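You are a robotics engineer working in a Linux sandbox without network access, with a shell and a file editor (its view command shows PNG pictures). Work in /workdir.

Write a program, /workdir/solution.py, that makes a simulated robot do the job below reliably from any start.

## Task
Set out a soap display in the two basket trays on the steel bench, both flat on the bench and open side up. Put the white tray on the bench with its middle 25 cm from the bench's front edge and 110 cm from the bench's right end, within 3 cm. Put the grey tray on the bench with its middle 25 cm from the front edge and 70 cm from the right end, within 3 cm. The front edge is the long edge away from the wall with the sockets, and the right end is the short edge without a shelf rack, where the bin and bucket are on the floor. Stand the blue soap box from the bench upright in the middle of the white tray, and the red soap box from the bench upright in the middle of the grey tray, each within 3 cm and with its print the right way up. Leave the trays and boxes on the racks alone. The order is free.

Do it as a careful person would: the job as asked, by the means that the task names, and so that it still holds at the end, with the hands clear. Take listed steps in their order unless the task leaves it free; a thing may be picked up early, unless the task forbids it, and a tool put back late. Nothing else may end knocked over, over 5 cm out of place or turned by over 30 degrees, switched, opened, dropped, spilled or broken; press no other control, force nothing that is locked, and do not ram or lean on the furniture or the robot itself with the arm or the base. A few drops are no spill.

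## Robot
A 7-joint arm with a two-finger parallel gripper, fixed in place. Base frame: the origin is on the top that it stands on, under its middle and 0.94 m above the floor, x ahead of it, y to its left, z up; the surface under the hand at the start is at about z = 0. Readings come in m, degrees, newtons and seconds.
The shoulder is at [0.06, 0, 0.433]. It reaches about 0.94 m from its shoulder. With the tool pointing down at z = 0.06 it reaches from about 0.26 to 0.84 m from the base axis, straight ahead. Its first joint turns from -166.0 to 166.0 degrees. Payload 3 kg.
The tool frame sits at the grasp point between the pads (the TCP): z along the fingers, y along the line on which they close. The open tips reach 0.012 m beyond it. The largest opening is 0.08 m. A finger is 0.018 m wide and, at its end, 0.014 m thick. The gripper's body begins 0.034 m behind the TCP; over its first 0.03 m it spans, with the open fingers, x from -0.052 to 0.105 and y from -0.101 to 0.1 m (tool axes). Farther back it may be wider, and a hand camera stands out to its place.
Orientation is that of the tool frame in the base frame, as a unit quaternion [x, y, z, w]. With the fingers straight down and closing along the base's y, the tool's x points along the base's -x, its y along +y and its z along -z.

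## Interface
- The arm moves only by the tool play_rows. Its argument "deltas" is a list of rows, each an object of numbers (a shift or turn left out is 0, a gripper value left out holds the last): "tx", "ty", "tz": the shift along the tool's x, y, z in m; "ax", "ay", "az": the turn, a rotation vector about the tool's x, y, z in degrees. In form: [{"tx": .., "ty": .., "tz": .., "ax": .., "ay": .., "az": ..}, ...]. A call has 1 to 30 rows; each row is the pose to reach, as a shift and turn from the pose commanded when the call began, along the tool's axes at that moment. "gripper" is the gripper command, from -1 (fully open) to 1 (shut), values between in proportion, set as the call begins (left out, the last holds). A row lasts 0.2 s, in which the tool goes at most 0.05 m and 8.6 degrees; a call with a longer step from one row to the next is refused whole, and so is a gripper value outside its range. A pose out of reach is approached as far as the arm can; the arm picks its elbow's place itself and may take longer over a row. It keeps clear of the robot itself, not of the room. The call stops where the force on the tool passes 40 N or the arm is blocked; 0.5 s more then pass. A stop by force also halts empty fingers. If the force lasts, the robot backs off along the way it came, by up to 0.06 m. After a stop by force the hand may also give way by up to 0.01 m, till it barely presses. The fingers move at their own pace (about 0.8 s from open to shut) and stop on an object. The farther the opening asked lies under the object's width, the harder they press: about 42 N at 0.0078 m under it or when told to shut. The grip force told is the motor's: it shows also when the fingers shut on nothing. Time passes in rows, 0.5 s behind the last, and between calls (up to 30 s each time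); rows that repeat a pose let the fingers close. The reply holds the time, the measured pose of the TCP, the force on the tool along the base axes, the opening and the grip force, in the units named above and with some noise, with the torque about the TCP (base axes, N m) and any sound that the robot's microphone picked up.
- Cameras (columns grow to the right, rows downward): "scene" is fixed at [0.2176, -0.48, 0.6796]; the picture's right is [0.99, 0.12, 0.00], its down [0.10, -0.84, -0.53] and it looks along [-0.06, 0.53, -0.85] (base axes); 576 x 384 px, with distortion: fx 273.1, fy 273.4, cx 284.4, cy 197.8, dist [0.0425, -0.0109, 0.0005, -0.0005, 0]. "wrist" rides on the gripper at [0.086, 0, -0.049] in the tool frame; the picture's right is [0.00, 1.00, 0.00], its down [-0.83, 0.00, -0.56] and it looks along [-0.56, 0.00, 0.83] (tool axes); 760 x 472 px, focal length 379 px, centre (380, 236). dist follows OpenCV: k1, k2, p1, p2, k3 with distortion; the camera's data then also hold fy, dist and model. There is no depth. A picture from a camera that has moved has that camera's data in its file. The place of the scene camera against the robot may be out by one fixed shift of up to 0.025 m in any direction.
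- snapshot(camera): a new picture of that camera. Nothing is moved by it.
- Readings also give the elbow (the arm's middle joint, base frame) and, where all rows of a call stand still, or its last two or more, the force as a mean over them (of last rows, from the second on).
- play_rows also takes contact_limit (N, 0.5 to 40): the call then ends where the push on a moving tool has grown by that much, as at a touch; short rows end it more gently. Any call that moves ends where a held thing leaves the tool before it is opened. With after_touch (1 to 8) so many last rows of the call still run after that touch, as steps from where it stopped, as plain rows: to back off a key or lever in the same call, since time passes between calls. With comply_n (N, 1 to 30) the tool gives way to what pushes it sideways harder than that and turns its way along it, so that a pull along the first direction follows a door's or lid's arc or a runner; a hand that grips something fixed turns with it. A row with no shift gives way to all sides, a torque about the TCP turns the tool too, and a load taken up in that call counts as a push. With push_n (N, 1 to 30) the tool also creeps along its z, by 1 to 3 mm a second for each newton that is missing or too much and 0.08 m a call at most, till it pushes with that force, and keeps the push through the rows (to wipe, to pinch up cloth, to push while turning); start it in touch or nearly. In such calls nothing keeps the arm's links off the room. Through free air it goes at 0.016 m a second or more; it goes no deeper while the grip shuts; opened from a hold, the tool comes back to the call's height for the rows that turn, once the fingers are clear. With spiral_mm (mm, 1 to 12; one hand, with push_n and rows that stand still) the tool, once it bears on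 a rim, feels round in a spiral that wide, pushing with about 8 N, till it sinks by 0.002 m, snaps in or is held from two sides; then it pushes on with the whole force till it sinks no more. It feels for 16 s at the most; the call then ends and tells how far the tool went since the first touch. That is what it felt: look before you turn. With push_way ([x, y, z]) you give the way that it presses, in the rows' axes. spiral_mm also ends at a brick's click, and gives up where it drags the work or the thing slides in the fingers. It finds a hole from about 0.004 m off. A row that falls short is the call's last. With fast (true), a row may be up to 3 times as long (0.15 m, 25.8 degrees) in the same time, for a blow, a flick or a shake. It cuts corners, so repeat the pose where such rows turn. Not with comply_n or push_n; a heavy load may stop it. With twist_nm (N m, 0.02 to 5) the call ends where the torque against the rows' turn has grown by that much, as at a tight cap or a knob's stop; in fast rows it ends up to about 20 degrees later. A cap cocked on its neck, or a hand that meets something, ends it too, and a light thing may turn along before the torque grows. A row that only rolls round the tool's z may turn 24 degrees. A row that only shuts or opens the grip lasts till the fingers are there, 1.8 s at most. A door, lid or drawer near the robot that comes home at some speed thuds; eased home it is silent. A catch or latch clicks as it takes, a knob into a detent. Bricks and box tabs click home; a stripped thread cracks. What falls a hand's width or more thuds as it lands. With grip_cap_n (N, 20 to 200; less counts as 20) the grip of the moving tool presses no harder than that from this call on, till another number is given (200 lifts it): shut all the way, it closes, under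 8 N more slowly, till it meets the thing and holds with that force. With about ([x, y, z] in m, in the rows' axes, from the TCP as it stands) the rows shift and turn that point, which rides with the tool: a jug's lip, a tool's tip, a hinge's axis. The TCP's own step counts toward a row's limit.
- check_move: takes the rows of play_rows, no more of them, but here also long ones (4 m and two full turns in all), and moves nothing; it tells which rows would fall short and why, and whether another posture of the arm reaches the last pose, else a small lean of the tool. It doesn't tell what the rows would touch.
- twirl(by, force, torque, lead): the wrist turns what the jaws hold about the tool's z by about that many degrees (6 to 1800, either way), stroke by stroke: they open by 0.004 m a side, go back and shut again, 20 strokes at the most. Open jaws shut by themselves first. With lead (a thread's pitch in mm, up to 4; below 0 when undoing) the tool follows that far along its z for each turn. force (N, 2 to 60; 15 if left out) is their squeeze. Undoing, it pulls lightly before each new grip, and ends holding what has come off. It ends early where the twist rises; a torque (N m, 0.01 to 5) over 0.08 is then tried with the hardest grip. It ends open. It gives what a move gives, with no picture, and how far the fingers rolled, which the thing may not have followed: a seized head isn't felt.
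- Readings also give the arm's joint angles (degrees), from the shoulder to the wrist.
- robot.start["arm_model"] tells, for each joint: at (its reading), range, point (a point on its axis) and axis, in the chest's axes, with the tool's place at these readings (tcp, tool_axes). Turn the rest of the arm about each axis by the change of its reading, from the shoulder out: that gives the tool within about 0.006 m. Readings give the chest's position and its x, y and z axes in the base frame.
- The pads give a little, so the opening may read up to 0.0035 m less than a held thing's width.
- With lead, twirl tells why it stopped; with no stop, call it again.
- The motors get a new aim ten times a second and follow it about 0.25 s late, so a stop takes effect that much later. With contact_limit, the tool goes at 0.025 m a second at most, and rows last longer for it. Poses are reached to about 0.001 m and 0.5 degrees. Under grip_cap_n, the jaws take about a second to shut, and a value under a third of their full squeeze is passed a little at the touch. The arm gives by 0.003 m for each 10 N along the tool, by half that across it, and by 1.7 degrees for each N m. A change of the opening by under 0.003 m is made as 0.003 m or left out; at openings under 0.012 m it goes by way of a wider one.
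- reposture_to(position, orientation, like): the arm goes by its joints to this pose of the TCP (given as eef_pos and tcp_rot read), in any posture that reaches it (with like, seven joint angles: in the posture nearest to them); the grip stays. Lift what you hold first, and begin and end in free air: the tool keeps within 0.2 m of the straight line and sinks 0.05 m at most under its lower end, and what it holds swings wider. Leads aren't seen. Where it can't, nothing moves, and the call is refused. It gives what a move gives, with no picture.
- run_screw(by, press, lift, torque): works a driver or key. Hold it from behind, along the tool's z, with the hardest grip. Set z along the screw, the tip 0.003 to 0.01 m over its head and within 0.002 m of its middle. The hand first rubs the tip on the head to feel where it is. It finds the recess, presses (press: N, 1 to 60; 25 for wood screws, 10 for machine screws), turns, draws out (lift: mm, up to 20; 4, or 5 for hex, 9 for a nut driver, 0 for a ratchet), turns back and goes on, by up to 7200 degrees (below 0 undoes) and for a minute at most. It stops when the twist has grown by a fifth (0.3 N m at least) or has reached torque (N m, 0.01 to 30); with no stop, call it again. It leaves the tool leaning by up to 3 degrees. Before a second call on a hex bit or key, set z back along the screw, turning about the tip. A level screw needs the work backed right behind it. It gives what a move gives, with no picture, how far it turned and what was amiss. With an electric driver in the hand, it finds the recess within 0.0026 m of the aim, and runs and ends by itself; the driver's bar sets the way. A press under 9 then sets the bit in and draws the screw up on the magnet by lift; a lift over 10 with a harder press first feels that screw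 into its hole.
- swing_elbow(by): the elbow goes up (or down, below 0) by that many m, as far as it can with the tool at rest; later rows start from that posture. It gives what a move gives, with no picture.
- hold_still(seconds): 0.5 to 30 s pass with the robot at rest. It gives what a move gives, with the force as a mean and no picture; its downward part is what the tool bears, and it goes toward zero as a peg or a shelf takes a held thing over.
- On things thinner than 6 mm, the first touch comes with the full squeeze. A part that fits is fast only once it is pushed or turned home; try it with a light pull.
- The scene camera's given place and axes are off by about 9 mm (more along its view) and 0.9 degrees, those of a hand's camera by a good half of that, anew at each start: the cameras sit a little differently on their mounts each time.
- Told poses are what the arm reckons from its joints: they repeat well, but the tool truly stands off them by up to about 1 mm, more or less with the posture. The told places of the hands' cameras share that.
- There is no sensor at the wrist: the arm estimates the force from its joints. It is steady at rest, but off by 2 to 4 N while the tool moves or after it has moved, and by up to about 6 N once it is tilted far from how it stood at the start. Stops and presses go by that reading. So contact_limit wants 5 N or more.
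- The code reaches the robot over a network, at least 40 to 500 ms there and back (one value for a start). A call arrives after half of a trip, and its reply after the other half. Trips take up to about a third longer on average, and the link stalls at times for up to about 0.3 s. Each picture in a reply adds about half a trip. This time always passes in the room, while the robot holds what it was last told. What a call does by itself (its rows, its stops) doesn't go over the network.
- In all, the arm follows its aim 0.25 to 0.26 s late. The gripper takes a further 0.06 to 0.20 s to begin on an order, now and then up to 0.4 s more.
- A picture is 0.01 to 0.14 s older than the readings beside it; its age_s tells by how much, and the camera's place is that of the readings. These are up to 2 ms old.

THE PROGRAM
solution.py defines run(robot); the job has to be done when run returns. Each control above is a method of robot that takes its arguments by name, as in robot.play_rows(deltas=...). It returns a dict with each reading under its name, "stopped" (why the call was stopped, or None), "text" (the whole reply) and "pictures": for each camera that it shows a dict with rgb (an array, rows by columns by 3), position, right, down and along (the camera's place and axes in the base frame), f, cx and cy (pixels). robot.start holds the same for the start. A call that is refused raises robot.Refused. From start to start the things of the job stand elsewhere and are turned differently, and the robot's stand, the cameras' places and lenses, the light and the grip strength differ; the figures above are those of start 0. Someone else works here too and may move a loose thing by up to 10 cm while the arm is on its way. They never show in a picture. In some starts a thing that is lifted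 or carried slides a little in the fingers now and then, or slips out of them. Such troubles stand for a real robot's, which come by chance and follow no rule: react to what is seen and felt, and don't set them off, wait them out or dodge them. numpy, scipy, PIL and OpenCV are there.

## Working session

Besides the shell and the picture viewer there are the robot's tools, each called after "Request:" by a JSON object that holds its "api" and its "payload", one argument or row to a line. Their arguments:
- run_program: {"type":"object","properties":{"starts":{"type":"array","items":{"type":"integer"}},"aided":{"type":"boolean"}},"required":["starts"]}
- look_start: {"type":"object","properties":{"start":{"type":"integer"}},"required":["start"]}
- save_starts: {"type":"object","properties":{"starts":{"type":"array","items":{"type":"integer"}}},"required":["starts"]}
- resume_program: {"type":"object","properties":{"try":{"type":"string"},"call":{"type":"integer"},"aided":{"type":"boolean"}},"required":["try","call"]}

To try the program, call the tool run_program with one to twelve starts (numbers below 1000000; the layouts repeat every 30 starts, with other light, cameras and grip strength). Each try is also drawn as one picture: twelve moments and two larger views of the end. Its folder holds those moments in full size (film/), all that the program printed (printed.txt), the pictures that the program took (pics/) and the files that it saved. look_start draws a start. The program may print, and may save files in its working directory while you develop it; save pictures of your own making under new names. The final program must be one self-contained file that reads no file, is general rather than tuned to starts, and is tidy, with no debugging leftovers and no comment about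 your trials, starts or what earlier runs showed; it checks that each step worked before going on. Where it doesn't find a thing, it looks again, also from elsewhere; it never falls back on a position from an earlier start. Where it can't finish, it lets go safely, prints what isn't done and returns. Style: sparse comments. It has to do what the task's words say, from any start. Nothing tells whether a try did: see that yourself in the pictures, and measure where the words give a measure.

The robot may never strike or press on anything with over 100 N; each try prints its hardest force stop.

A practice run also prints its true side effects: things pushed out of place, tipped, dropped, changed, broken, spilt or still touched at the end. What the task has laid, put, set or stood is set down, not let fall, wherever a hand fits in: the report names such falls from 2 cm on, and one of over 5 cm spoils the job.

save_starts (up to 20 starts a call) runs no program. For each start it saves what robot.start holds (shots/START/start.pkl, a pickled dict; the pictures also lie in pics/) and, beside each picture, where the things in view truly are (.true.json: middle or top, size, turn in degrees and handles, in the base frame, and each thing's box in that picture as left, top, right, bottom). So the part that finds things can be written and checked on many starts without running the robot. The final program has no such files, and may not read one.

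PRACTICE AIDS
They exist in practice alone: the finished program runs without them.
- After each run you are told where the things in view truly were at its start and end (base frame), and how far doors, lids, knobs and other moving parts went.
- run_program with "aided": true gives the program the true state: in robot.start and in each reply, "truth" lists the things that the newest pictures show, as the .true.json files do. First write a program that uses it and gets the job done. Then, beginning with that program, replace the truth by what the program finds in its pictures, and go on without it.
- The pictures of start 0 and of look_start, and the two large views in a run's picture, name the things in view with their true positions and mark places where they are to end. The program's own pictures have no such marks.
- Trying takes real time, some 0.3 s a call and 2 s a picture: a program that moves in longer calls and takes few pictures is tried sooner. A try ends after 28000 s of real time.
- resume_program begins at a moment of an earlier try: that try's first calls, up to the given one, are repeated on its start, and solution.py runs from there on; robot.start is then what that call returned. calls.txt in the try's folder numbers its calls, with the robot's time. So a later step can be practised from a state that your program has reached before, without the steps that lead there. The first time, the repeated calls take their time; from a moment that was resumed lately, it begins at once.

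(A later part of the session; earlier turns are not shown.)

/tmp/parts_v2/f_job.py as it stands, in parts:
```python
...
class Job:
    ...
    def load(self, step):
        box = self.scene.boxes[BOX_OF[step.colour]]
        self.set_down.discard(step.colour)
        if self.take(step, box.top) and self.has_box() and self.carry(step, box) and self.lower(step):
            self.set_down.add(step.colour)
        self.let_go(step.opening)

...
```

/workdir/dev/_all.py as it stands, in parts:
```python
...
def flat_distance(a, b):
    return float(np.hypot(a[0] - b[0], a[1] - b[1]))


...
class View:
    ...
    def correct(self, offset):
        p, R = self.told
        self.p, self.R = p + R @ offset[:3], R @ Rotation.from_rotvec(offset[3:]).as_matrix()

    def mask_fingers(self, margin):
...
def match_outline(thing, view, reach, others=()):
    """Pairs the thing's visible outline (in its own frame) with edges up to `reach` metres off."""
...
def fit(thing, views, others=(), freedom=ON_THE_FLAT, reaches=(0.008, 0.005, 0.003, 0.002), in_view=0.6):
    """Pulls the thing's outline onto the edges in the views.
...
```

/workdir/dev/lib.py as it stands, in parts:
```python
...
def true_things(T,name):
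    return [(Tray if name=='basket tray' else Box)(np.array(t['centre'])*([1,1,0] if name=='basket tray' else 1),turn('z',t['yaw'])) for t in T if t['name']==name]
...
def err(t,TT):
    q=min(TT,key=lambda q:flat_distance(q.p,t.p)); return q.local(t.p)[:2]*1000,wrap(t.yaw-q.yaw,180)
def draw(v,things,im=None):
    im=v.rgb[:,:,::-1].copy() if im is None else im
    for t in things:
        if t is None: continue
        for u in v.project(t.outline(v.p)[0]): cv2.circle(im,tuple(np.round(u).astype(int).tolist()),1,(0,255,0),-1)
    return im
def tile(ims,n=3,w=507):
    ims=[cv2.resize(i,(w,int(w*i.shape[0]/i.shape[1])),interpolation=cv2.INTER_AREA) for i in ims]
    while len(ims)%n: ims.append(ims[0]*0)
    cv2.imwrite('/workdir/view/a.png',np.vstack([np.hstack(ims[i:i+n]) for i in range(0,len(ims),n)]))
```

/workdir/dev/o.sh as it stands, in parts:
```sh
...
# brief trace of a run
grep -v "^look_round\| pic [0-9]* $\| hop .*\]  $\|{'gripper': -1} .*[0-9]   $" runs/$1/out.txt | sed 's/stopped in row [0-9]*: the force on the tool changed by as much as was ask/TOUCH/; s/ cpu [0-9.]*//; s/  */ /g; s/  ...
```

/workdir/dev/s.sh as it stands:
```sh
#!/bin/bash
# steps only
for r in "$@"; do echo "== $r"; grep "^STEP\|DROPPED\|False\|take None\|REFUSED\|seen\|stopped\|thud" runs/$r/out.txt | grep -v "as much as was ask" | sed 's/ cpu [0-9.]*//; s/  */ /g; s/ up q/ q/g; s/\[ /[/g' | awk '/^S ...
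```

Request:
{"api": "run_program", "payload": {
  "starts": [27,28,29,31,42,50],
  "aided": true
}}

```text
start 27: the program ran to its end; ended at 281 s after 138 calls; force stops 0; side effects: none; picture: runs/017_start27/film.png
truly, at the start (base frame, m): basket tray middle [0.345, 0.263, 0.038], turned 10.0 degrees; stocking bench top top [0.677, 0.323, 0.0], turned 0.0 degrees; basket tray middle [0.878, 0.206, 0.038], turned -10.0 degrees; soap box middle [0.546, -0.049, 0.038], turned 0.0 degrees; tray top [0.345, 0.263, 0.003], turned 10.0 degrees; soap box middle [0.761, -0.059, 0.038], turned 0.0 degrees; grey tray top [0.878, 0.206, 0.003], turned -10.0 degrees
truly, at the end (base frame, m): basket tray middle [0.423, 0.123, 0.038], turned 1.0 degrees; stocking bench top top [0.677, 0.323, 0.0], turned 0.0 degrees; basket tray middle [0.825, 0.123, 0.038], turned 1.0 degrees; soap box middle [0.423, 0.124, 0.041], turned 2.0 degrees; tray top [0.423, 0.123, 0.003], turned 1.0 degrees; soap box middle [0.824, 0.125, 0.041], turned 1.0 degrees; grey tray top [0.825, 0.123, 0.003], turned 1.0 degrees
truly, parts that move: top drawer unit drawer slides from 0 (shut) to 465 (open) mm: 0 at the start, 0 to 0 on the way, 0 at the end; price checker switch turns from 8 (shut) to -8 (open) degrees: 8 at the start, 8 to 8 on the way, 8 at the end; second drawer unit drawer slides from 0 (shut) to 465 (open) mm: 0 at the start, 0 to 0 on the way, 0 at the end; printer switch turns from 8 (shut) to -8 (open) degrees: 8 at the start, 8 to 8 on the way, 8 at the end
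Done: both trays are in place, each with its box upright in the middle.

start 28: the program ran to its end; ended at 466 s after 220 calls; force stops 0; side effects: none; picture: runs/017_start28/film.png
truly, at the start (base frame, m): basket tray middle [0.394, 0.147, 0.038], turned 10.0 degrees; stocking bench top top [0.627, 0.273, 0.0], turned 0.0 degrees; basket tray middle [0.858, 0.137, 0.038], turned -10.0 degrees; soap box middle [0.491, -0.136, 0.038], turned 0.0 degrees; tray top [0.394, 0.147, 0.003], turned 10.0 degrees; soap box middle [0.723, -0.11, 0.038], turned 0.0 degrees; grey tray top [0.858, 0.137, 0.003], turned -10.0 degrees
truly, at the end (base frame, m): basket tray middle [0.378, 0.073, 0.038], turned 1.0 degrees; stocking bench top top [0.627, 0.273, 0.0], turned 0.0 degrees; basket tray middle [0.782, 0.073, 0.038], turned 0.0 degrees; soap box middle [0.38, 0.073, 0.041], turned 1.0 degrees; soap box middle [0.781, 0.075, 0.041], turned 0.0 degrees; grey tray top [0.782, 0.073, 0.003], turned 0.0 degrees
truly, parts that move: kitchen scale tare button slides from 0 (shut) to 2 (open) mm: -0 at the start, -0 to -0 on the way, -0 at the end; price checker switch turns from 8 (shut) to -8 (open) degrees: 8 at the start, 8 to 8 on the way, 8 at the end
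Done: both trays are in place, each with its box upright in the middle.

start 29: the program ran to its end; ended at 387 s after 189 calls; force stops 0; side effects: none; picture: runs/017_start29/film.png
truly, at the start (base frame, m): basket tray middle [0.373, 0.247, 0.038], turned 10.0 degrees; stocking bench top top [0.627, 0.273, 0.0], turned 0.0 degrees; basket tray middle [0.831, 0.168, 0.038], turned -10.0 degrees; soap box middle [0.439, -0.119, 0.038], turned 0.0 degrees; tray top [0.373, 0.247, 0.003], turned 10.0 degrees; soap box middle [0.666, -0.117, 0.038], turned 0.0 degrees; grey tray top [0.831, 0.168, 0.003], turned -10.0 degrees; price checker middle [0.485, 0.545, 0.095], turned 0.0 degrees; price checker switch middle [0.622, 0.495, 0.06], turned to 8.0 degrees (shut 8.0, open -8.0)
truly, at the end (base frame, m): basket tray middle [0.375, 0.071, 0.038], turned 0.0 degrees; stocking bench top top [0.627, 0.273, 0.0], turned 0.0 degrees; basket tray middle [0.778, 0.071, 0.038], turned -1.0 degrees; soap box middle [0.375, 0.069, 0.041], turned 0.0 degrees; tray top [0.375, 0.071, 0.003], turned 0.0 degrees; soap box middle [0.777, 0.073, 0.041], turned 179.0 degrees; grey tray top [0.778, 0.071, 0.003], turned -1.0 degrees
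truly, parts that move: price checker switch turns from 8 (shut) to -8 (open) degrees: 8 at the start, 8 to 8 on the way, 8 at the end; top drawer unit drawer slides from 0 (shut) to 465 (open) mm: 0 at the start, 0 to 0 on the way, 0 at the end; print key slides from 0 (shut) to 3 (open) mm: -0 at the start, -0 to -0 on the way, -0 at the end; printer switch turns from 8 (shut) to -8 (open) degrees: 8 at the start, 8 to 8 on the way, 8 at the end; second drawer unit drawer slides from 0 (shut) to 465 (open) mm: 0 at the start, 0 to 0 on the way, 0 at the end
Done: both trays are in place, each with its box upright in the middle.

start 31: the program ran to its end; ended at 462 s after 222 calls; force stops 0; side effects: none; picture: runs/017_start31/film.png
truly, at the start (base frame, m): basket tray middle [0.78, 0.467, 0.038], turned -125.0 degrees; basket tray middle [0.479, 0.103, 0.038], turned -145.0 degrees; soap box middle [0.518, 0.648, 0.038], turned -135.0 degrees; tray top [0.78, 0.467, 0.003], turned -125.0 degrees; soap box middle [0.355, 0.393, 0.038], turned -135.0 degrees; grey tray top [0.479, 0.103, 0.003], turned -145.0 degrees
truly, at the end (base frame, m): basket tray middle [0.704, 0.526, 0.038], turned -136.0 degrees; stocking bench top top [0.669, 0.212, 0.0], turned -135.0 degrees; basket tray middle [0.421, 0.245, 0.038], turned -136.0 degrees; soap box middle [0.701, 0.524, 0.041], turned -136.0 degrees; soap box middle [0.422, 0.245, 0.041], turned -137.0 degrees
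truly, parts that move: print key slides from 0 (shut) to 3 (open) mm: -0 at the start, -0 to -0 on the way, -0 at the end; price checker switch turns from 8 (shut) to -8 (open) degrees: 8 at the start, 8 to 8 on the way, 8 at the end; printer switch turns from 8 (shut) to -8 (open) degrees: 8 at the start, 8 to 8 on the way, 8 at the end; printer lid turns from 0 (shut) to 100 (open) degrees: -0 at the start, -0 to -0 on the way, -0 at the end
Done: both trays are in place, each with its box upright in the middle.

start 42: the program ran to its end; ended at 575 s after 280 calls; force stops 0; side effects: none; picture: runs/017_start42/film.png
truly, at the start (base frame, m): basket tray middle [0.78, 0.475, 0.038], turned -125.0 degrees; stocking bench top top [0.669, 0.212, 0.0], turned -135.0 degrees; basket tray middle [0.444, 0.122, 0.038], turned -145.0 degrees; soap box middle [0.494, 0.579, 0.038], turned -135.0 degrees; tray top [0.78, 0.475, 0.003], turned -125.0 degrees; soap box middle [0.326, 0.405, 0.038], turned -135.0 degrees; grey tray top [0.444, 0.122, 0.003], turned -145.0 degrees; print key middle [0.702, -0.108, 0.081], slid to -0.0 (shut 0.0, open 0.003); printer switch middle [0.656, -0.154, 0.08], turned to 8.0 degrees (shut 8.0, open -8.0); price checker switch middle [0.829, 0.059, 0.06], turned to 8.0 degrees (shut 8.0, open -8.0); label printer middle [0.702, -0.15, 0.038], turned -135.0 degrees; printer lid middle [0.752, -0.2, 0.082], turned to -0.0 degrees (shut 0.0, open 100.0)
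truly, at the end (base frame, m): basket tray middle [0.702, 0.525, 0.038], turned -137.0 degrees; stocking bench top top [0.669, 0.212, 0.0], turned -135.0 degrees; basket tray middle [0.423, 0.25, 0.038], turned -136.0 degrees; soap box middle [0.702, 0.525, 0.041], turned -137.0 degrees; soap box middle [0.421, 0.246, 0.041], turned -136.0 degrees
truly, parts that move: print key slides from 0 (shut) to 3 (open) mm: -0 at the start, -0 to -0 on the way, -0 at the end; printer switch turns from 8 (shut) to -8 (open) degrees: 8 at the start, 8 to 8 on the way, 8 at the end; price checker switch turns from 8 (shut) to -8 (open) degrees: 8 at the start, 8 to 8 on the way, 8 at the end; printer lid turns from 0 (shut) to 100 (open) degrees: -0 at the start, -0 to -0 on the way, -0 at the end; top drawer unit drawer slides from 0 (shut) to 465 (open) mm: 0 at the start, 0 to 0 on the way, 0 at the end
Done: both trays are in place, each with its box upright in the middle.

start 50: the program ran to its end; ended at 377 s after 178 calls; force stops 0; side effects: none; picture: runs/017_start50/film.png
truly, at the start (base frame, m): basket tray middle [0.363, 0.204, 0.038], turned 10.0 degrees; stocking bench top top [0.577, 0.323, 0.0], turned 0.0 degrees; basket tray middle [0.81, 0.182, 0.038], turned -10.0 degrees; soap box middle [0.421, -0.027, 0.038], turned 0.0 degrees; tray top [0.363, 0.204, 0.003], turned 10.0 degrees; soap box middle [0.669, -0.049, 0.038], turned 0.0 degrees; grey tray top [0.81, 0.182, 0.003], turned -10.0 degrees
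truly, at the end (base frame, m): basket tray middle [0.337, 0.124, 0.038], turned -1.0 degrees; stocking bench top top [0.577, 0.323, 0.0], turned 0.0 degrees; basket tray middle [0.725, 0.123, 0.038], turned -1.0 degrees; soap box middle [0.337, 0.124, 0.041], turned 0.0 degrees; tray top [0.337, 0.124, 0.003], turned -1.0 degrees; soap box middle [0.725, 0.125, 0.041], turned -1.0 degrees; grey tray top [0.725, 0.123, 0.003], turned -1.0 degrees
truly, parts that move: top drawer unit drawer slides from 0 (shut) to 465 (open) mm: 0 at the start, 0 to 0 on the way, 0 at the end; price checker switch turns from 8 (shut) to -8 (open) degrees: 8 at the start, 8 to 8 on the way, 8 at the end; second drawer unit drawer slides from 0 (shut) to 465 (open) mm: 0 at the start, 0 to 0 on the way, 0 at the end; print key slides from 0 (shut) to 3 (open) mm: -0 at the start, -0 to -0 on the way, -0 at the end; printer switch turns from 8 (shut) to -8 (open) degrees: 8 at the start, 8 to 8 on the way, 8 at the end
Done: both trays are in place, each with its box upright in the middle.
```

```bash
cd /workdir && cat > dev/sc.py <<'E'
import sys,re,pickle,numpy as np
for d in sys.argv[1:]:
    txt=open(d+'/out.txt').read(); L=pickle.load(open(d+'/log.pkl','rb'))
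    F=[np.linalg.norm(eval(m)) for m in re.findall(r'\] (\[-?[\d.]+, -?[\d.]+, -?[\d.]+\]) [\d.]+ j3',txt)]
    n=lambda s:len(re.findall(s,txt))
    qs=[float(q) for l in txt.splitlines() if l.startswith('   scene') for q in re.findall(r'q([\d.]+)',l)]
    seen=[float(q) for q in re.findall(r'seen .* q([\d.]+)',txt)]
    ov=sum('overviews' in r['tag'] for r in L)//2-(n('look_round')-1)
    b=re.search(r'bench \[([^\]]*)\] (\S+)',txt); T=[t for r in L for t in (r['truth'] or []) if t['name'].startswith('stocking')]
    e=''
    if b and T:
        a=np.radians(T[0]['yaw']); R=np.array([[np.cos(a),-np.sin(a)],[np.sin(a),np.cos(a)]]); G=np.array([list(map(float,g.split(',')))[:2] for g in re.findall(r'array\(\[([^\]]*)\]',txt)[:2]])
        e=(((G-T[0]['top'][:2])@R-[[-0.25,-0.2],[0.15,-0.2]])*1000).round().astype(int).ravel().tolist()
    print(d[5:],'steps',n('STEP'),'ci-',n('close_in False'),'take-',n('take None'),'slip',n('left the too'),'low-',n('lower False'),'ref',n('REFUSED'),'xov',ov,'top',sum('with_its_top' in r['tag'] for r in L),f'F{max(F):.0f} q{min(qs):.2f} s{min(seen):.2f}','goalerr',e)
E
python3 dev/sc.py runs/01[3457]_start*
```

```text
013_start13 steps 5 ci- 0 take- 0 slip 0 low- 0 ref 0 xov 0 top 0 F4 q0.75 s0.70 goalerr [-6, -1, -6, 0]
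013_start14 steps 5 ci- 0 take- 0 slip 0 low- 0 ref 0 xov 0 top 0 F7 q0.72 s0.79 goalerr [-5, -1, -5, 0]
013_start17 steps 5 ci- 0 take- 0 slip 0 low- 0 ref 0 xov 0 top 0 F5 q0.75 s0.91 goalerr [1, -1, 1, -1]
014_start15 steps 10 ci- 0 take- 0 slip 0 low- 0 ref 0 xov 0 top 6 F6 q0.61 s0.87 goalerr [-5, -1, -5, 0]
014_start18 steps 10 ci- 0 take- 0 slip 0 low- 0 ref 0 xov 0 top 6 F5 q0.69 s0.66 goalerr [-5, -1, -5, -2]
014_start19 steps 12 ci- 1 take- 0 slip 0 low- 0 ref 0 xov 0 top 12 F5 q0.59 s0.63 goalerr [-7, 1, -7, 2]
014_start7 steps 14 ci- 2 take- 0 slip 0 low- 0 ref 0 xov 0 top 9 F5 q0.80 s0.58 goalerr [-3, 0, -3, 0]
015_start21 steps 8 ci- 0 take- 0 slip 0 low- 0 ref 0 xov 3 top 2 F5 q0.75 s0.96 goalerr [-2, -1, -2, 0]
015_start22 steps 3 ci- 0 take- 0 slip 0 low- 0 ref 0 xov 0 top 0 F5 q0.83 s0.73 goalerr [-9, -1, -9, 0]
015_start23 steps 10 ci- 1 take- 0 slip 0 low- 0 ref 0 xov 0 top 4 F5 q0.62 s0.70 goalerr [-8, -1, -8, 0]
015_start25 steps 10 ci- 0 take- 0 slip 0 low- 0 ref 0 xov 0 top 4 F6 q0.66 s0.67 goalerr [-2, -2, -2, -2]
015_start26 steps 7 ci- 0 take- 0 slip 2 low- 0 ref 0 xov 0 top 0 F5 q0.80 s0.64 goalerr [-7, 0, -7, 1]
015_start36 steps 10 ci- 0 take- 0 slip 0 low- 0 ref 0 xov 0 top 4 F7 q0.71 s0.96 goalerr [-2, -3, -2, -3]
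017_start27 steps 6 ci- 0 take- 0 slip 0 low- 0 ref 0 xov 0 top 0 F4 q0.71 s0.88 goalerr [-2, -2, -2, -1]
017_start28 steps 11 ci- 2 take- 0 slip 0 low- 0 ref 0 xov 0 top 2 F6 q0.65 s0.78 goalerr [-3, -2, -3, -1]
017_start29 steps 9 ci- 1 take- 0 slip 0 low- 0 ref 0 xov 0 top 2 F6 q0.87 s0.80 goalerr [-1, -3, -1, -3]
017_start31 steps 10 ci- 0 take- 0 slip 0 low- 0 ref 1 xov 0 top 4 F13 q0.79 s0.67 goalerr [-2, -1, -2, -1]
017_start42 steps 14 ci- 1 take- 0 slip 2 low- 0 ref 0 xov 0 top 4 F4 q0.78 s0.85 goalerr [-2, -2, -2, -2]
017_start50 steps 8 ci- 0 take- 0 slip 0 low- 0 ref 0 xov 0 top 2 F8 q0.74 s0.57 goalerr [-2, -1, -2, -1]
```

```bash
cd /workdir && grep -B3 -A3 REFUSED runs/017_start31/out.txt | cut -c1-250; python3 - <<'E'
import re,numpy as np
for l in open('/workdir/runs/017_start31/out.txt'):
    m=re.search(r'\] (\[-?[\d.]+, -?[\d.]+, -?[\d.]+\]) [\d.]+ j3',l)
    if m and np.linalg.norm(eval(m.group(1)))>8: print(l[:220])
E
dev/s.sh 017_start{28,29,42} 014_start7 | grep "==\|False" | cut -c1-200
```

```text
  #84 pic 18 
  #85 hop 170.4 [0.5515, 0.3775, 0.5195] [38, 10, -1, 94, 0, 75, 0]  
  #87 pic 19 
  REFUSED it found no way there; nothing moved [0.348 0.198 0.32 ] [ 35.   0.   0. 110.   0.  70. -54.]
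  #88 177.6 10  [0.3478, 0.1994, 0.3201] [-0.4, -1.7, 1.0] 0.0799 j3 -8   
  #90 pic 20 
  #91 hop 182.9 [0.4232, 0.5749, 0.3198] [67, 29, -13, 95, 16, 56, 89]  
  #76 155.1 22  [0.375, 0.3809, 0.1415] [0.2, -5.0, 11.6] 0.0729 j3 47   [('soap', (0.354, 0.386, 0.071), 165.0, 90)]

== 017_start28
blue cost 0.0 grip [0.491 -0.136 0.05 ] tilt 0 d0.026 o0.08 to [0.394 0.146 0.04 ] 10.3 h0.10 | close_in False | q0.84
blue cost 0.0 grip [0.441 -0.143 0.05 ] tilt 0 d0.026 o0.08 to [0.394 0.147 0.04 ] 10.2 h0.10 | q0.99 | DROPPED blue -0.011 | carry False
grey cost 1.2 grip [0.831 0. 0.054] tilt 0 d0.009 o0.04 to [0.795 0.139 0. ] -179.8 q0.95 | close_in False | q0.95
== 017_start29
blue cost 0.0 grip [0.439 -0.12 0.05 ] tilt 0 d0.026 o0.08 to [0.374 0.245 0.04 ] 10.0 h0.10 | close_in False | q0.92
red cost 0.8 grip [0.666 -0.118 0.05 ] tilt 6 d0.026 o0.08 to [0.83 0.17 0.04] -10.0 h0.10 | q1.00 | DROPPED red 0.03 | carry False
== 017_start42
red cost 0.0 grip [0.327 0.406 0.05 ] tilt 0 d0.026 o0.08 to [0.446 0.121 0.04 ] 34.9 h0.10 | close_in False | q0.85
red cost 0.0 grip [0.308 0.31 0.05 ] tilt 0 d0.026 o0.08 to [0.442 0.119 0.041] 35.0 h0.10 | q0.99 |  #52 90.9 16 [0.3102, 0.305, 0.1455] [0.1, 0.8, 0.3] 0.0085 j3 6 stopped in row 6: the held thing l
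blue cost 0.0 grip [0.494 0.58 0.05 ] tilt 0 d0.026 o0.08 to [0.695 0.433 0.04 ] 45.2 h0.10 | q0.97 | DROPPED blue 0.025 | carry False
blue cost 1.6 grip [0.468 0.553 0.05 ] tilt 0 d0.026 o0.08 to [0.744 0.424 0.04 ] -135.1 h0.10 | q0.97 |  #201 410.4 30 [0.4925, 0.5354, 0.1455] [-1.0, 0.4, 0.7] 0.0 j3 -11 stopped in row 9: the held 
== 014_start7
red cost 0.0 grip [0.534 0.067 0.05 ] tilt 0 d0.026 o0.08 to [0.408 -0.211 0.04 ] -9.9 h0.10 | q1.00 | DROPPED red -0.022 | carry False
white cost 2.8 grip [0.76 -0.093 0.054] tilt 0 d0.009 o0.04 to [0.876 -0.123 0. ] -180.0 q1.00 | close_in False | q1.00
white cost 2.4 grip [0.818 0.014 0.054] tilt 0 d0.009 o0.04 to [0.876 -0.123 0. ] 0.0 q0.98 | close_in False | q0.98
```

```bash
cd /workdir && grep -B8 -A6 "#76 155.1" runs/017_start31/out.txt | sed 's/stopped in row [0-9]*: the force on the tool changed by as much as was ask/TOUCH/; s/  */ /g'| cut -c1-200; for r in 017_start28 014_start7; do awk '/^STEP/{s=$0; buf=""} {buf=buf"\n"$0} /close_in False/{ if (s ~ /white|grey/) print buf}' runs/$r/out.txt | sed 's/  */ /g' | cut -c1-220; done
```

```text
 #70 hop 139.3 [0.2521, 0.4135, 0.2995] [63, -4, 2, 145, 0, 39, -100] 
 #71 142.0 10 {'gripper': -1.0} [0.2512, 0.413, 0.1066] [0.4, 0.1, 1.2] 0.0799 j3 -1 
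 #73 pic 17 
close_in True cpu 0.0
 seen [0.356 0.385 0.032] 164.9 up[0.3 1. 0. ] q0.95
 #74 148.0 21 {'contact_limit': 8} [0.3055, 0.399, 0.0485] [0.4, 0.8, 0.9] 0.0799 j3 -5 
 #75 149.9 5 {'gripper': 1.0} [0.3054, 0.399, 0.0487] [0.5, 0.8, 1.0] 0.0734 j3 -5 
take ok cpu 0.0
 #76 155.1 22 [0.375, 0.3809, 0.1415] [0.2, -5.0, 11.6] 0.0729 j3 47 [('soap', (0.354, 0.386, 0.071), 165.0, 90)]
carry True cpu 0.0
 #77 156.2 13 {'contact_limit': 6} [0.3737, 0.3812, 0.1416] [0.8, -1.6, 0.4] 0.0729 j3 47 TOUCHe [('soap', (0.353, 0.387, 0.071), 165.0, 90)]
 #78 157.5 13 {'contact_limit': 9} [0.3727, 0.3813, 0.1417] [2.9, -0.8, -1.1] 0.0729 j3 47 TOUCHe [('soap', (0.352, 0.387, 0.071), 165.0, 90)]
lower True cpu 0.0
 #79 159.3 5 {'gripper': -1.0} [0.3727, 0.3813, 0.1416] [2.9, -1.1, 1.4] 0.0799 j3 47 [('soap', (0.374, 0.381, 0.065), -15.0, 90)]
 #80 161.2 6 [0.4167, 0.3698, 0.1873] [0.0, -1.4, 0.9] 0.0799 j3 49 

STEP grey cost 1.2 grip [0.831 0. 0.054] tilt 0 d0.009 o0.04 to [0.795 0.139 0. ] -179.8 up q0.95
 #139 hop 295.7 [0.7396, 0.0008, 0.3002] [-1, 30, 2, 95, -1, 54, -169] 
 #140 298.2 9 {'gripper': 0.0} [0.8316, 0.0011, 0.1054] [-1.5, 0.0, -0.7] 0.04 j3 3 
 #142 pic 31 
close_in False cpu 0.0

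STEP white cost 2.8 grip [ 0.76 -0.093 0.054] tilt 0 d0.009 o0.04 to [ 0.876 -0.123 0. ] -180.0 up q1.00
 #217 hop 404.7 [0.7343, -0.0893, 0.2999] [-9, 31, 2, 95, -1, 55, -7] 
 #218 406.9 8 {'gripper': 0.0} [0.7599, -0.0919, 0.1063] [1.3, 0.2, 1.2] 0.04 j3 1 
 #220 pic 47 
close_in False cpu 0.0

STEP white cost 2.4 grip [0.818 0.014 0.054] tilt 0 d0.009 o0.04 to [ 0.876 -0.123 0. ] 0.0 up q0.98
 #246 hop 458.2 [0.7399, 0.013, 0.2995] [0, 31, 1, 95, -1, 55, 4] 
 #247 460.4 8 {'gripper': 0.0} [0.818, 0.0137, 0.1068] [0.6, -0.2, -0.2] 0.04 j3 1 
 #249 pic 53 
close_in False cpu 0.0
```

```bash
cd /workdir && cat > dev/t15.py <<'E'
exec(open('dev/lib.py').read())
ims=[]
for d,k in (('runs/017_start28',31),('runs/014_start7',47),('runs/014_start7',53)):
    L,V=load(d); v=V[k]; v.correct(L[k]['offset']); v.mask_fingers(8)
    T=true_things(L[k]['truth'],'basket tray'); t=min(T,key=lambda t:flat_distance(t.p,v.hand[0]))
    f=fit(t,[v],in_view=0.06); m=match_outline(t,v,0.002); print(f.quality,err(f,[t]),m[5],len(m[0]))
    ims.append(draw(v,[t]))
tile(ims,3,520)
E
python3 dev/t15.py; grep -A12 "#142 pic 31" runs/017_start28/out.txt | grep "scene\|bask" | cut -c1-200;  grep -B6 "#142 pic 31" runs/017_start28/out.txt | grep "scene\|bask" | cut -c1-200
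```

```text
0.6576923076923078 (array([6.9  , 0.885]), 1.2255427118418396) 0.18309859154929578 26
0.7692307692307693 (array([-7.699,  2.088]), -0.8065863679493077) 0.18309859154929578 26
0.8076923076923077 (array([-5.425,  1.832]), -1.229899686762593) 0.18309859154929578 26
   scene white [0.394 0.147 0.   ] 10.3 up q0.91; grey [0.856 0.14  0.   ] 170.1 up q0.95; blue [0.395 0.147 0.039] 10.0 up q0.96; red [ 0.722 -0.109  0.039] 0.3 up q0.89
   scene white [0.394 0.147 0.   ] 10.3 up q0.88; grey [0.855 0.139 0.   ] 170.2 up q0.95; blue [0.395 0.147 0.039] 9.9 up q0.97; red [ 0.722 -0.109  0.039] 0.2 up q0.89
```

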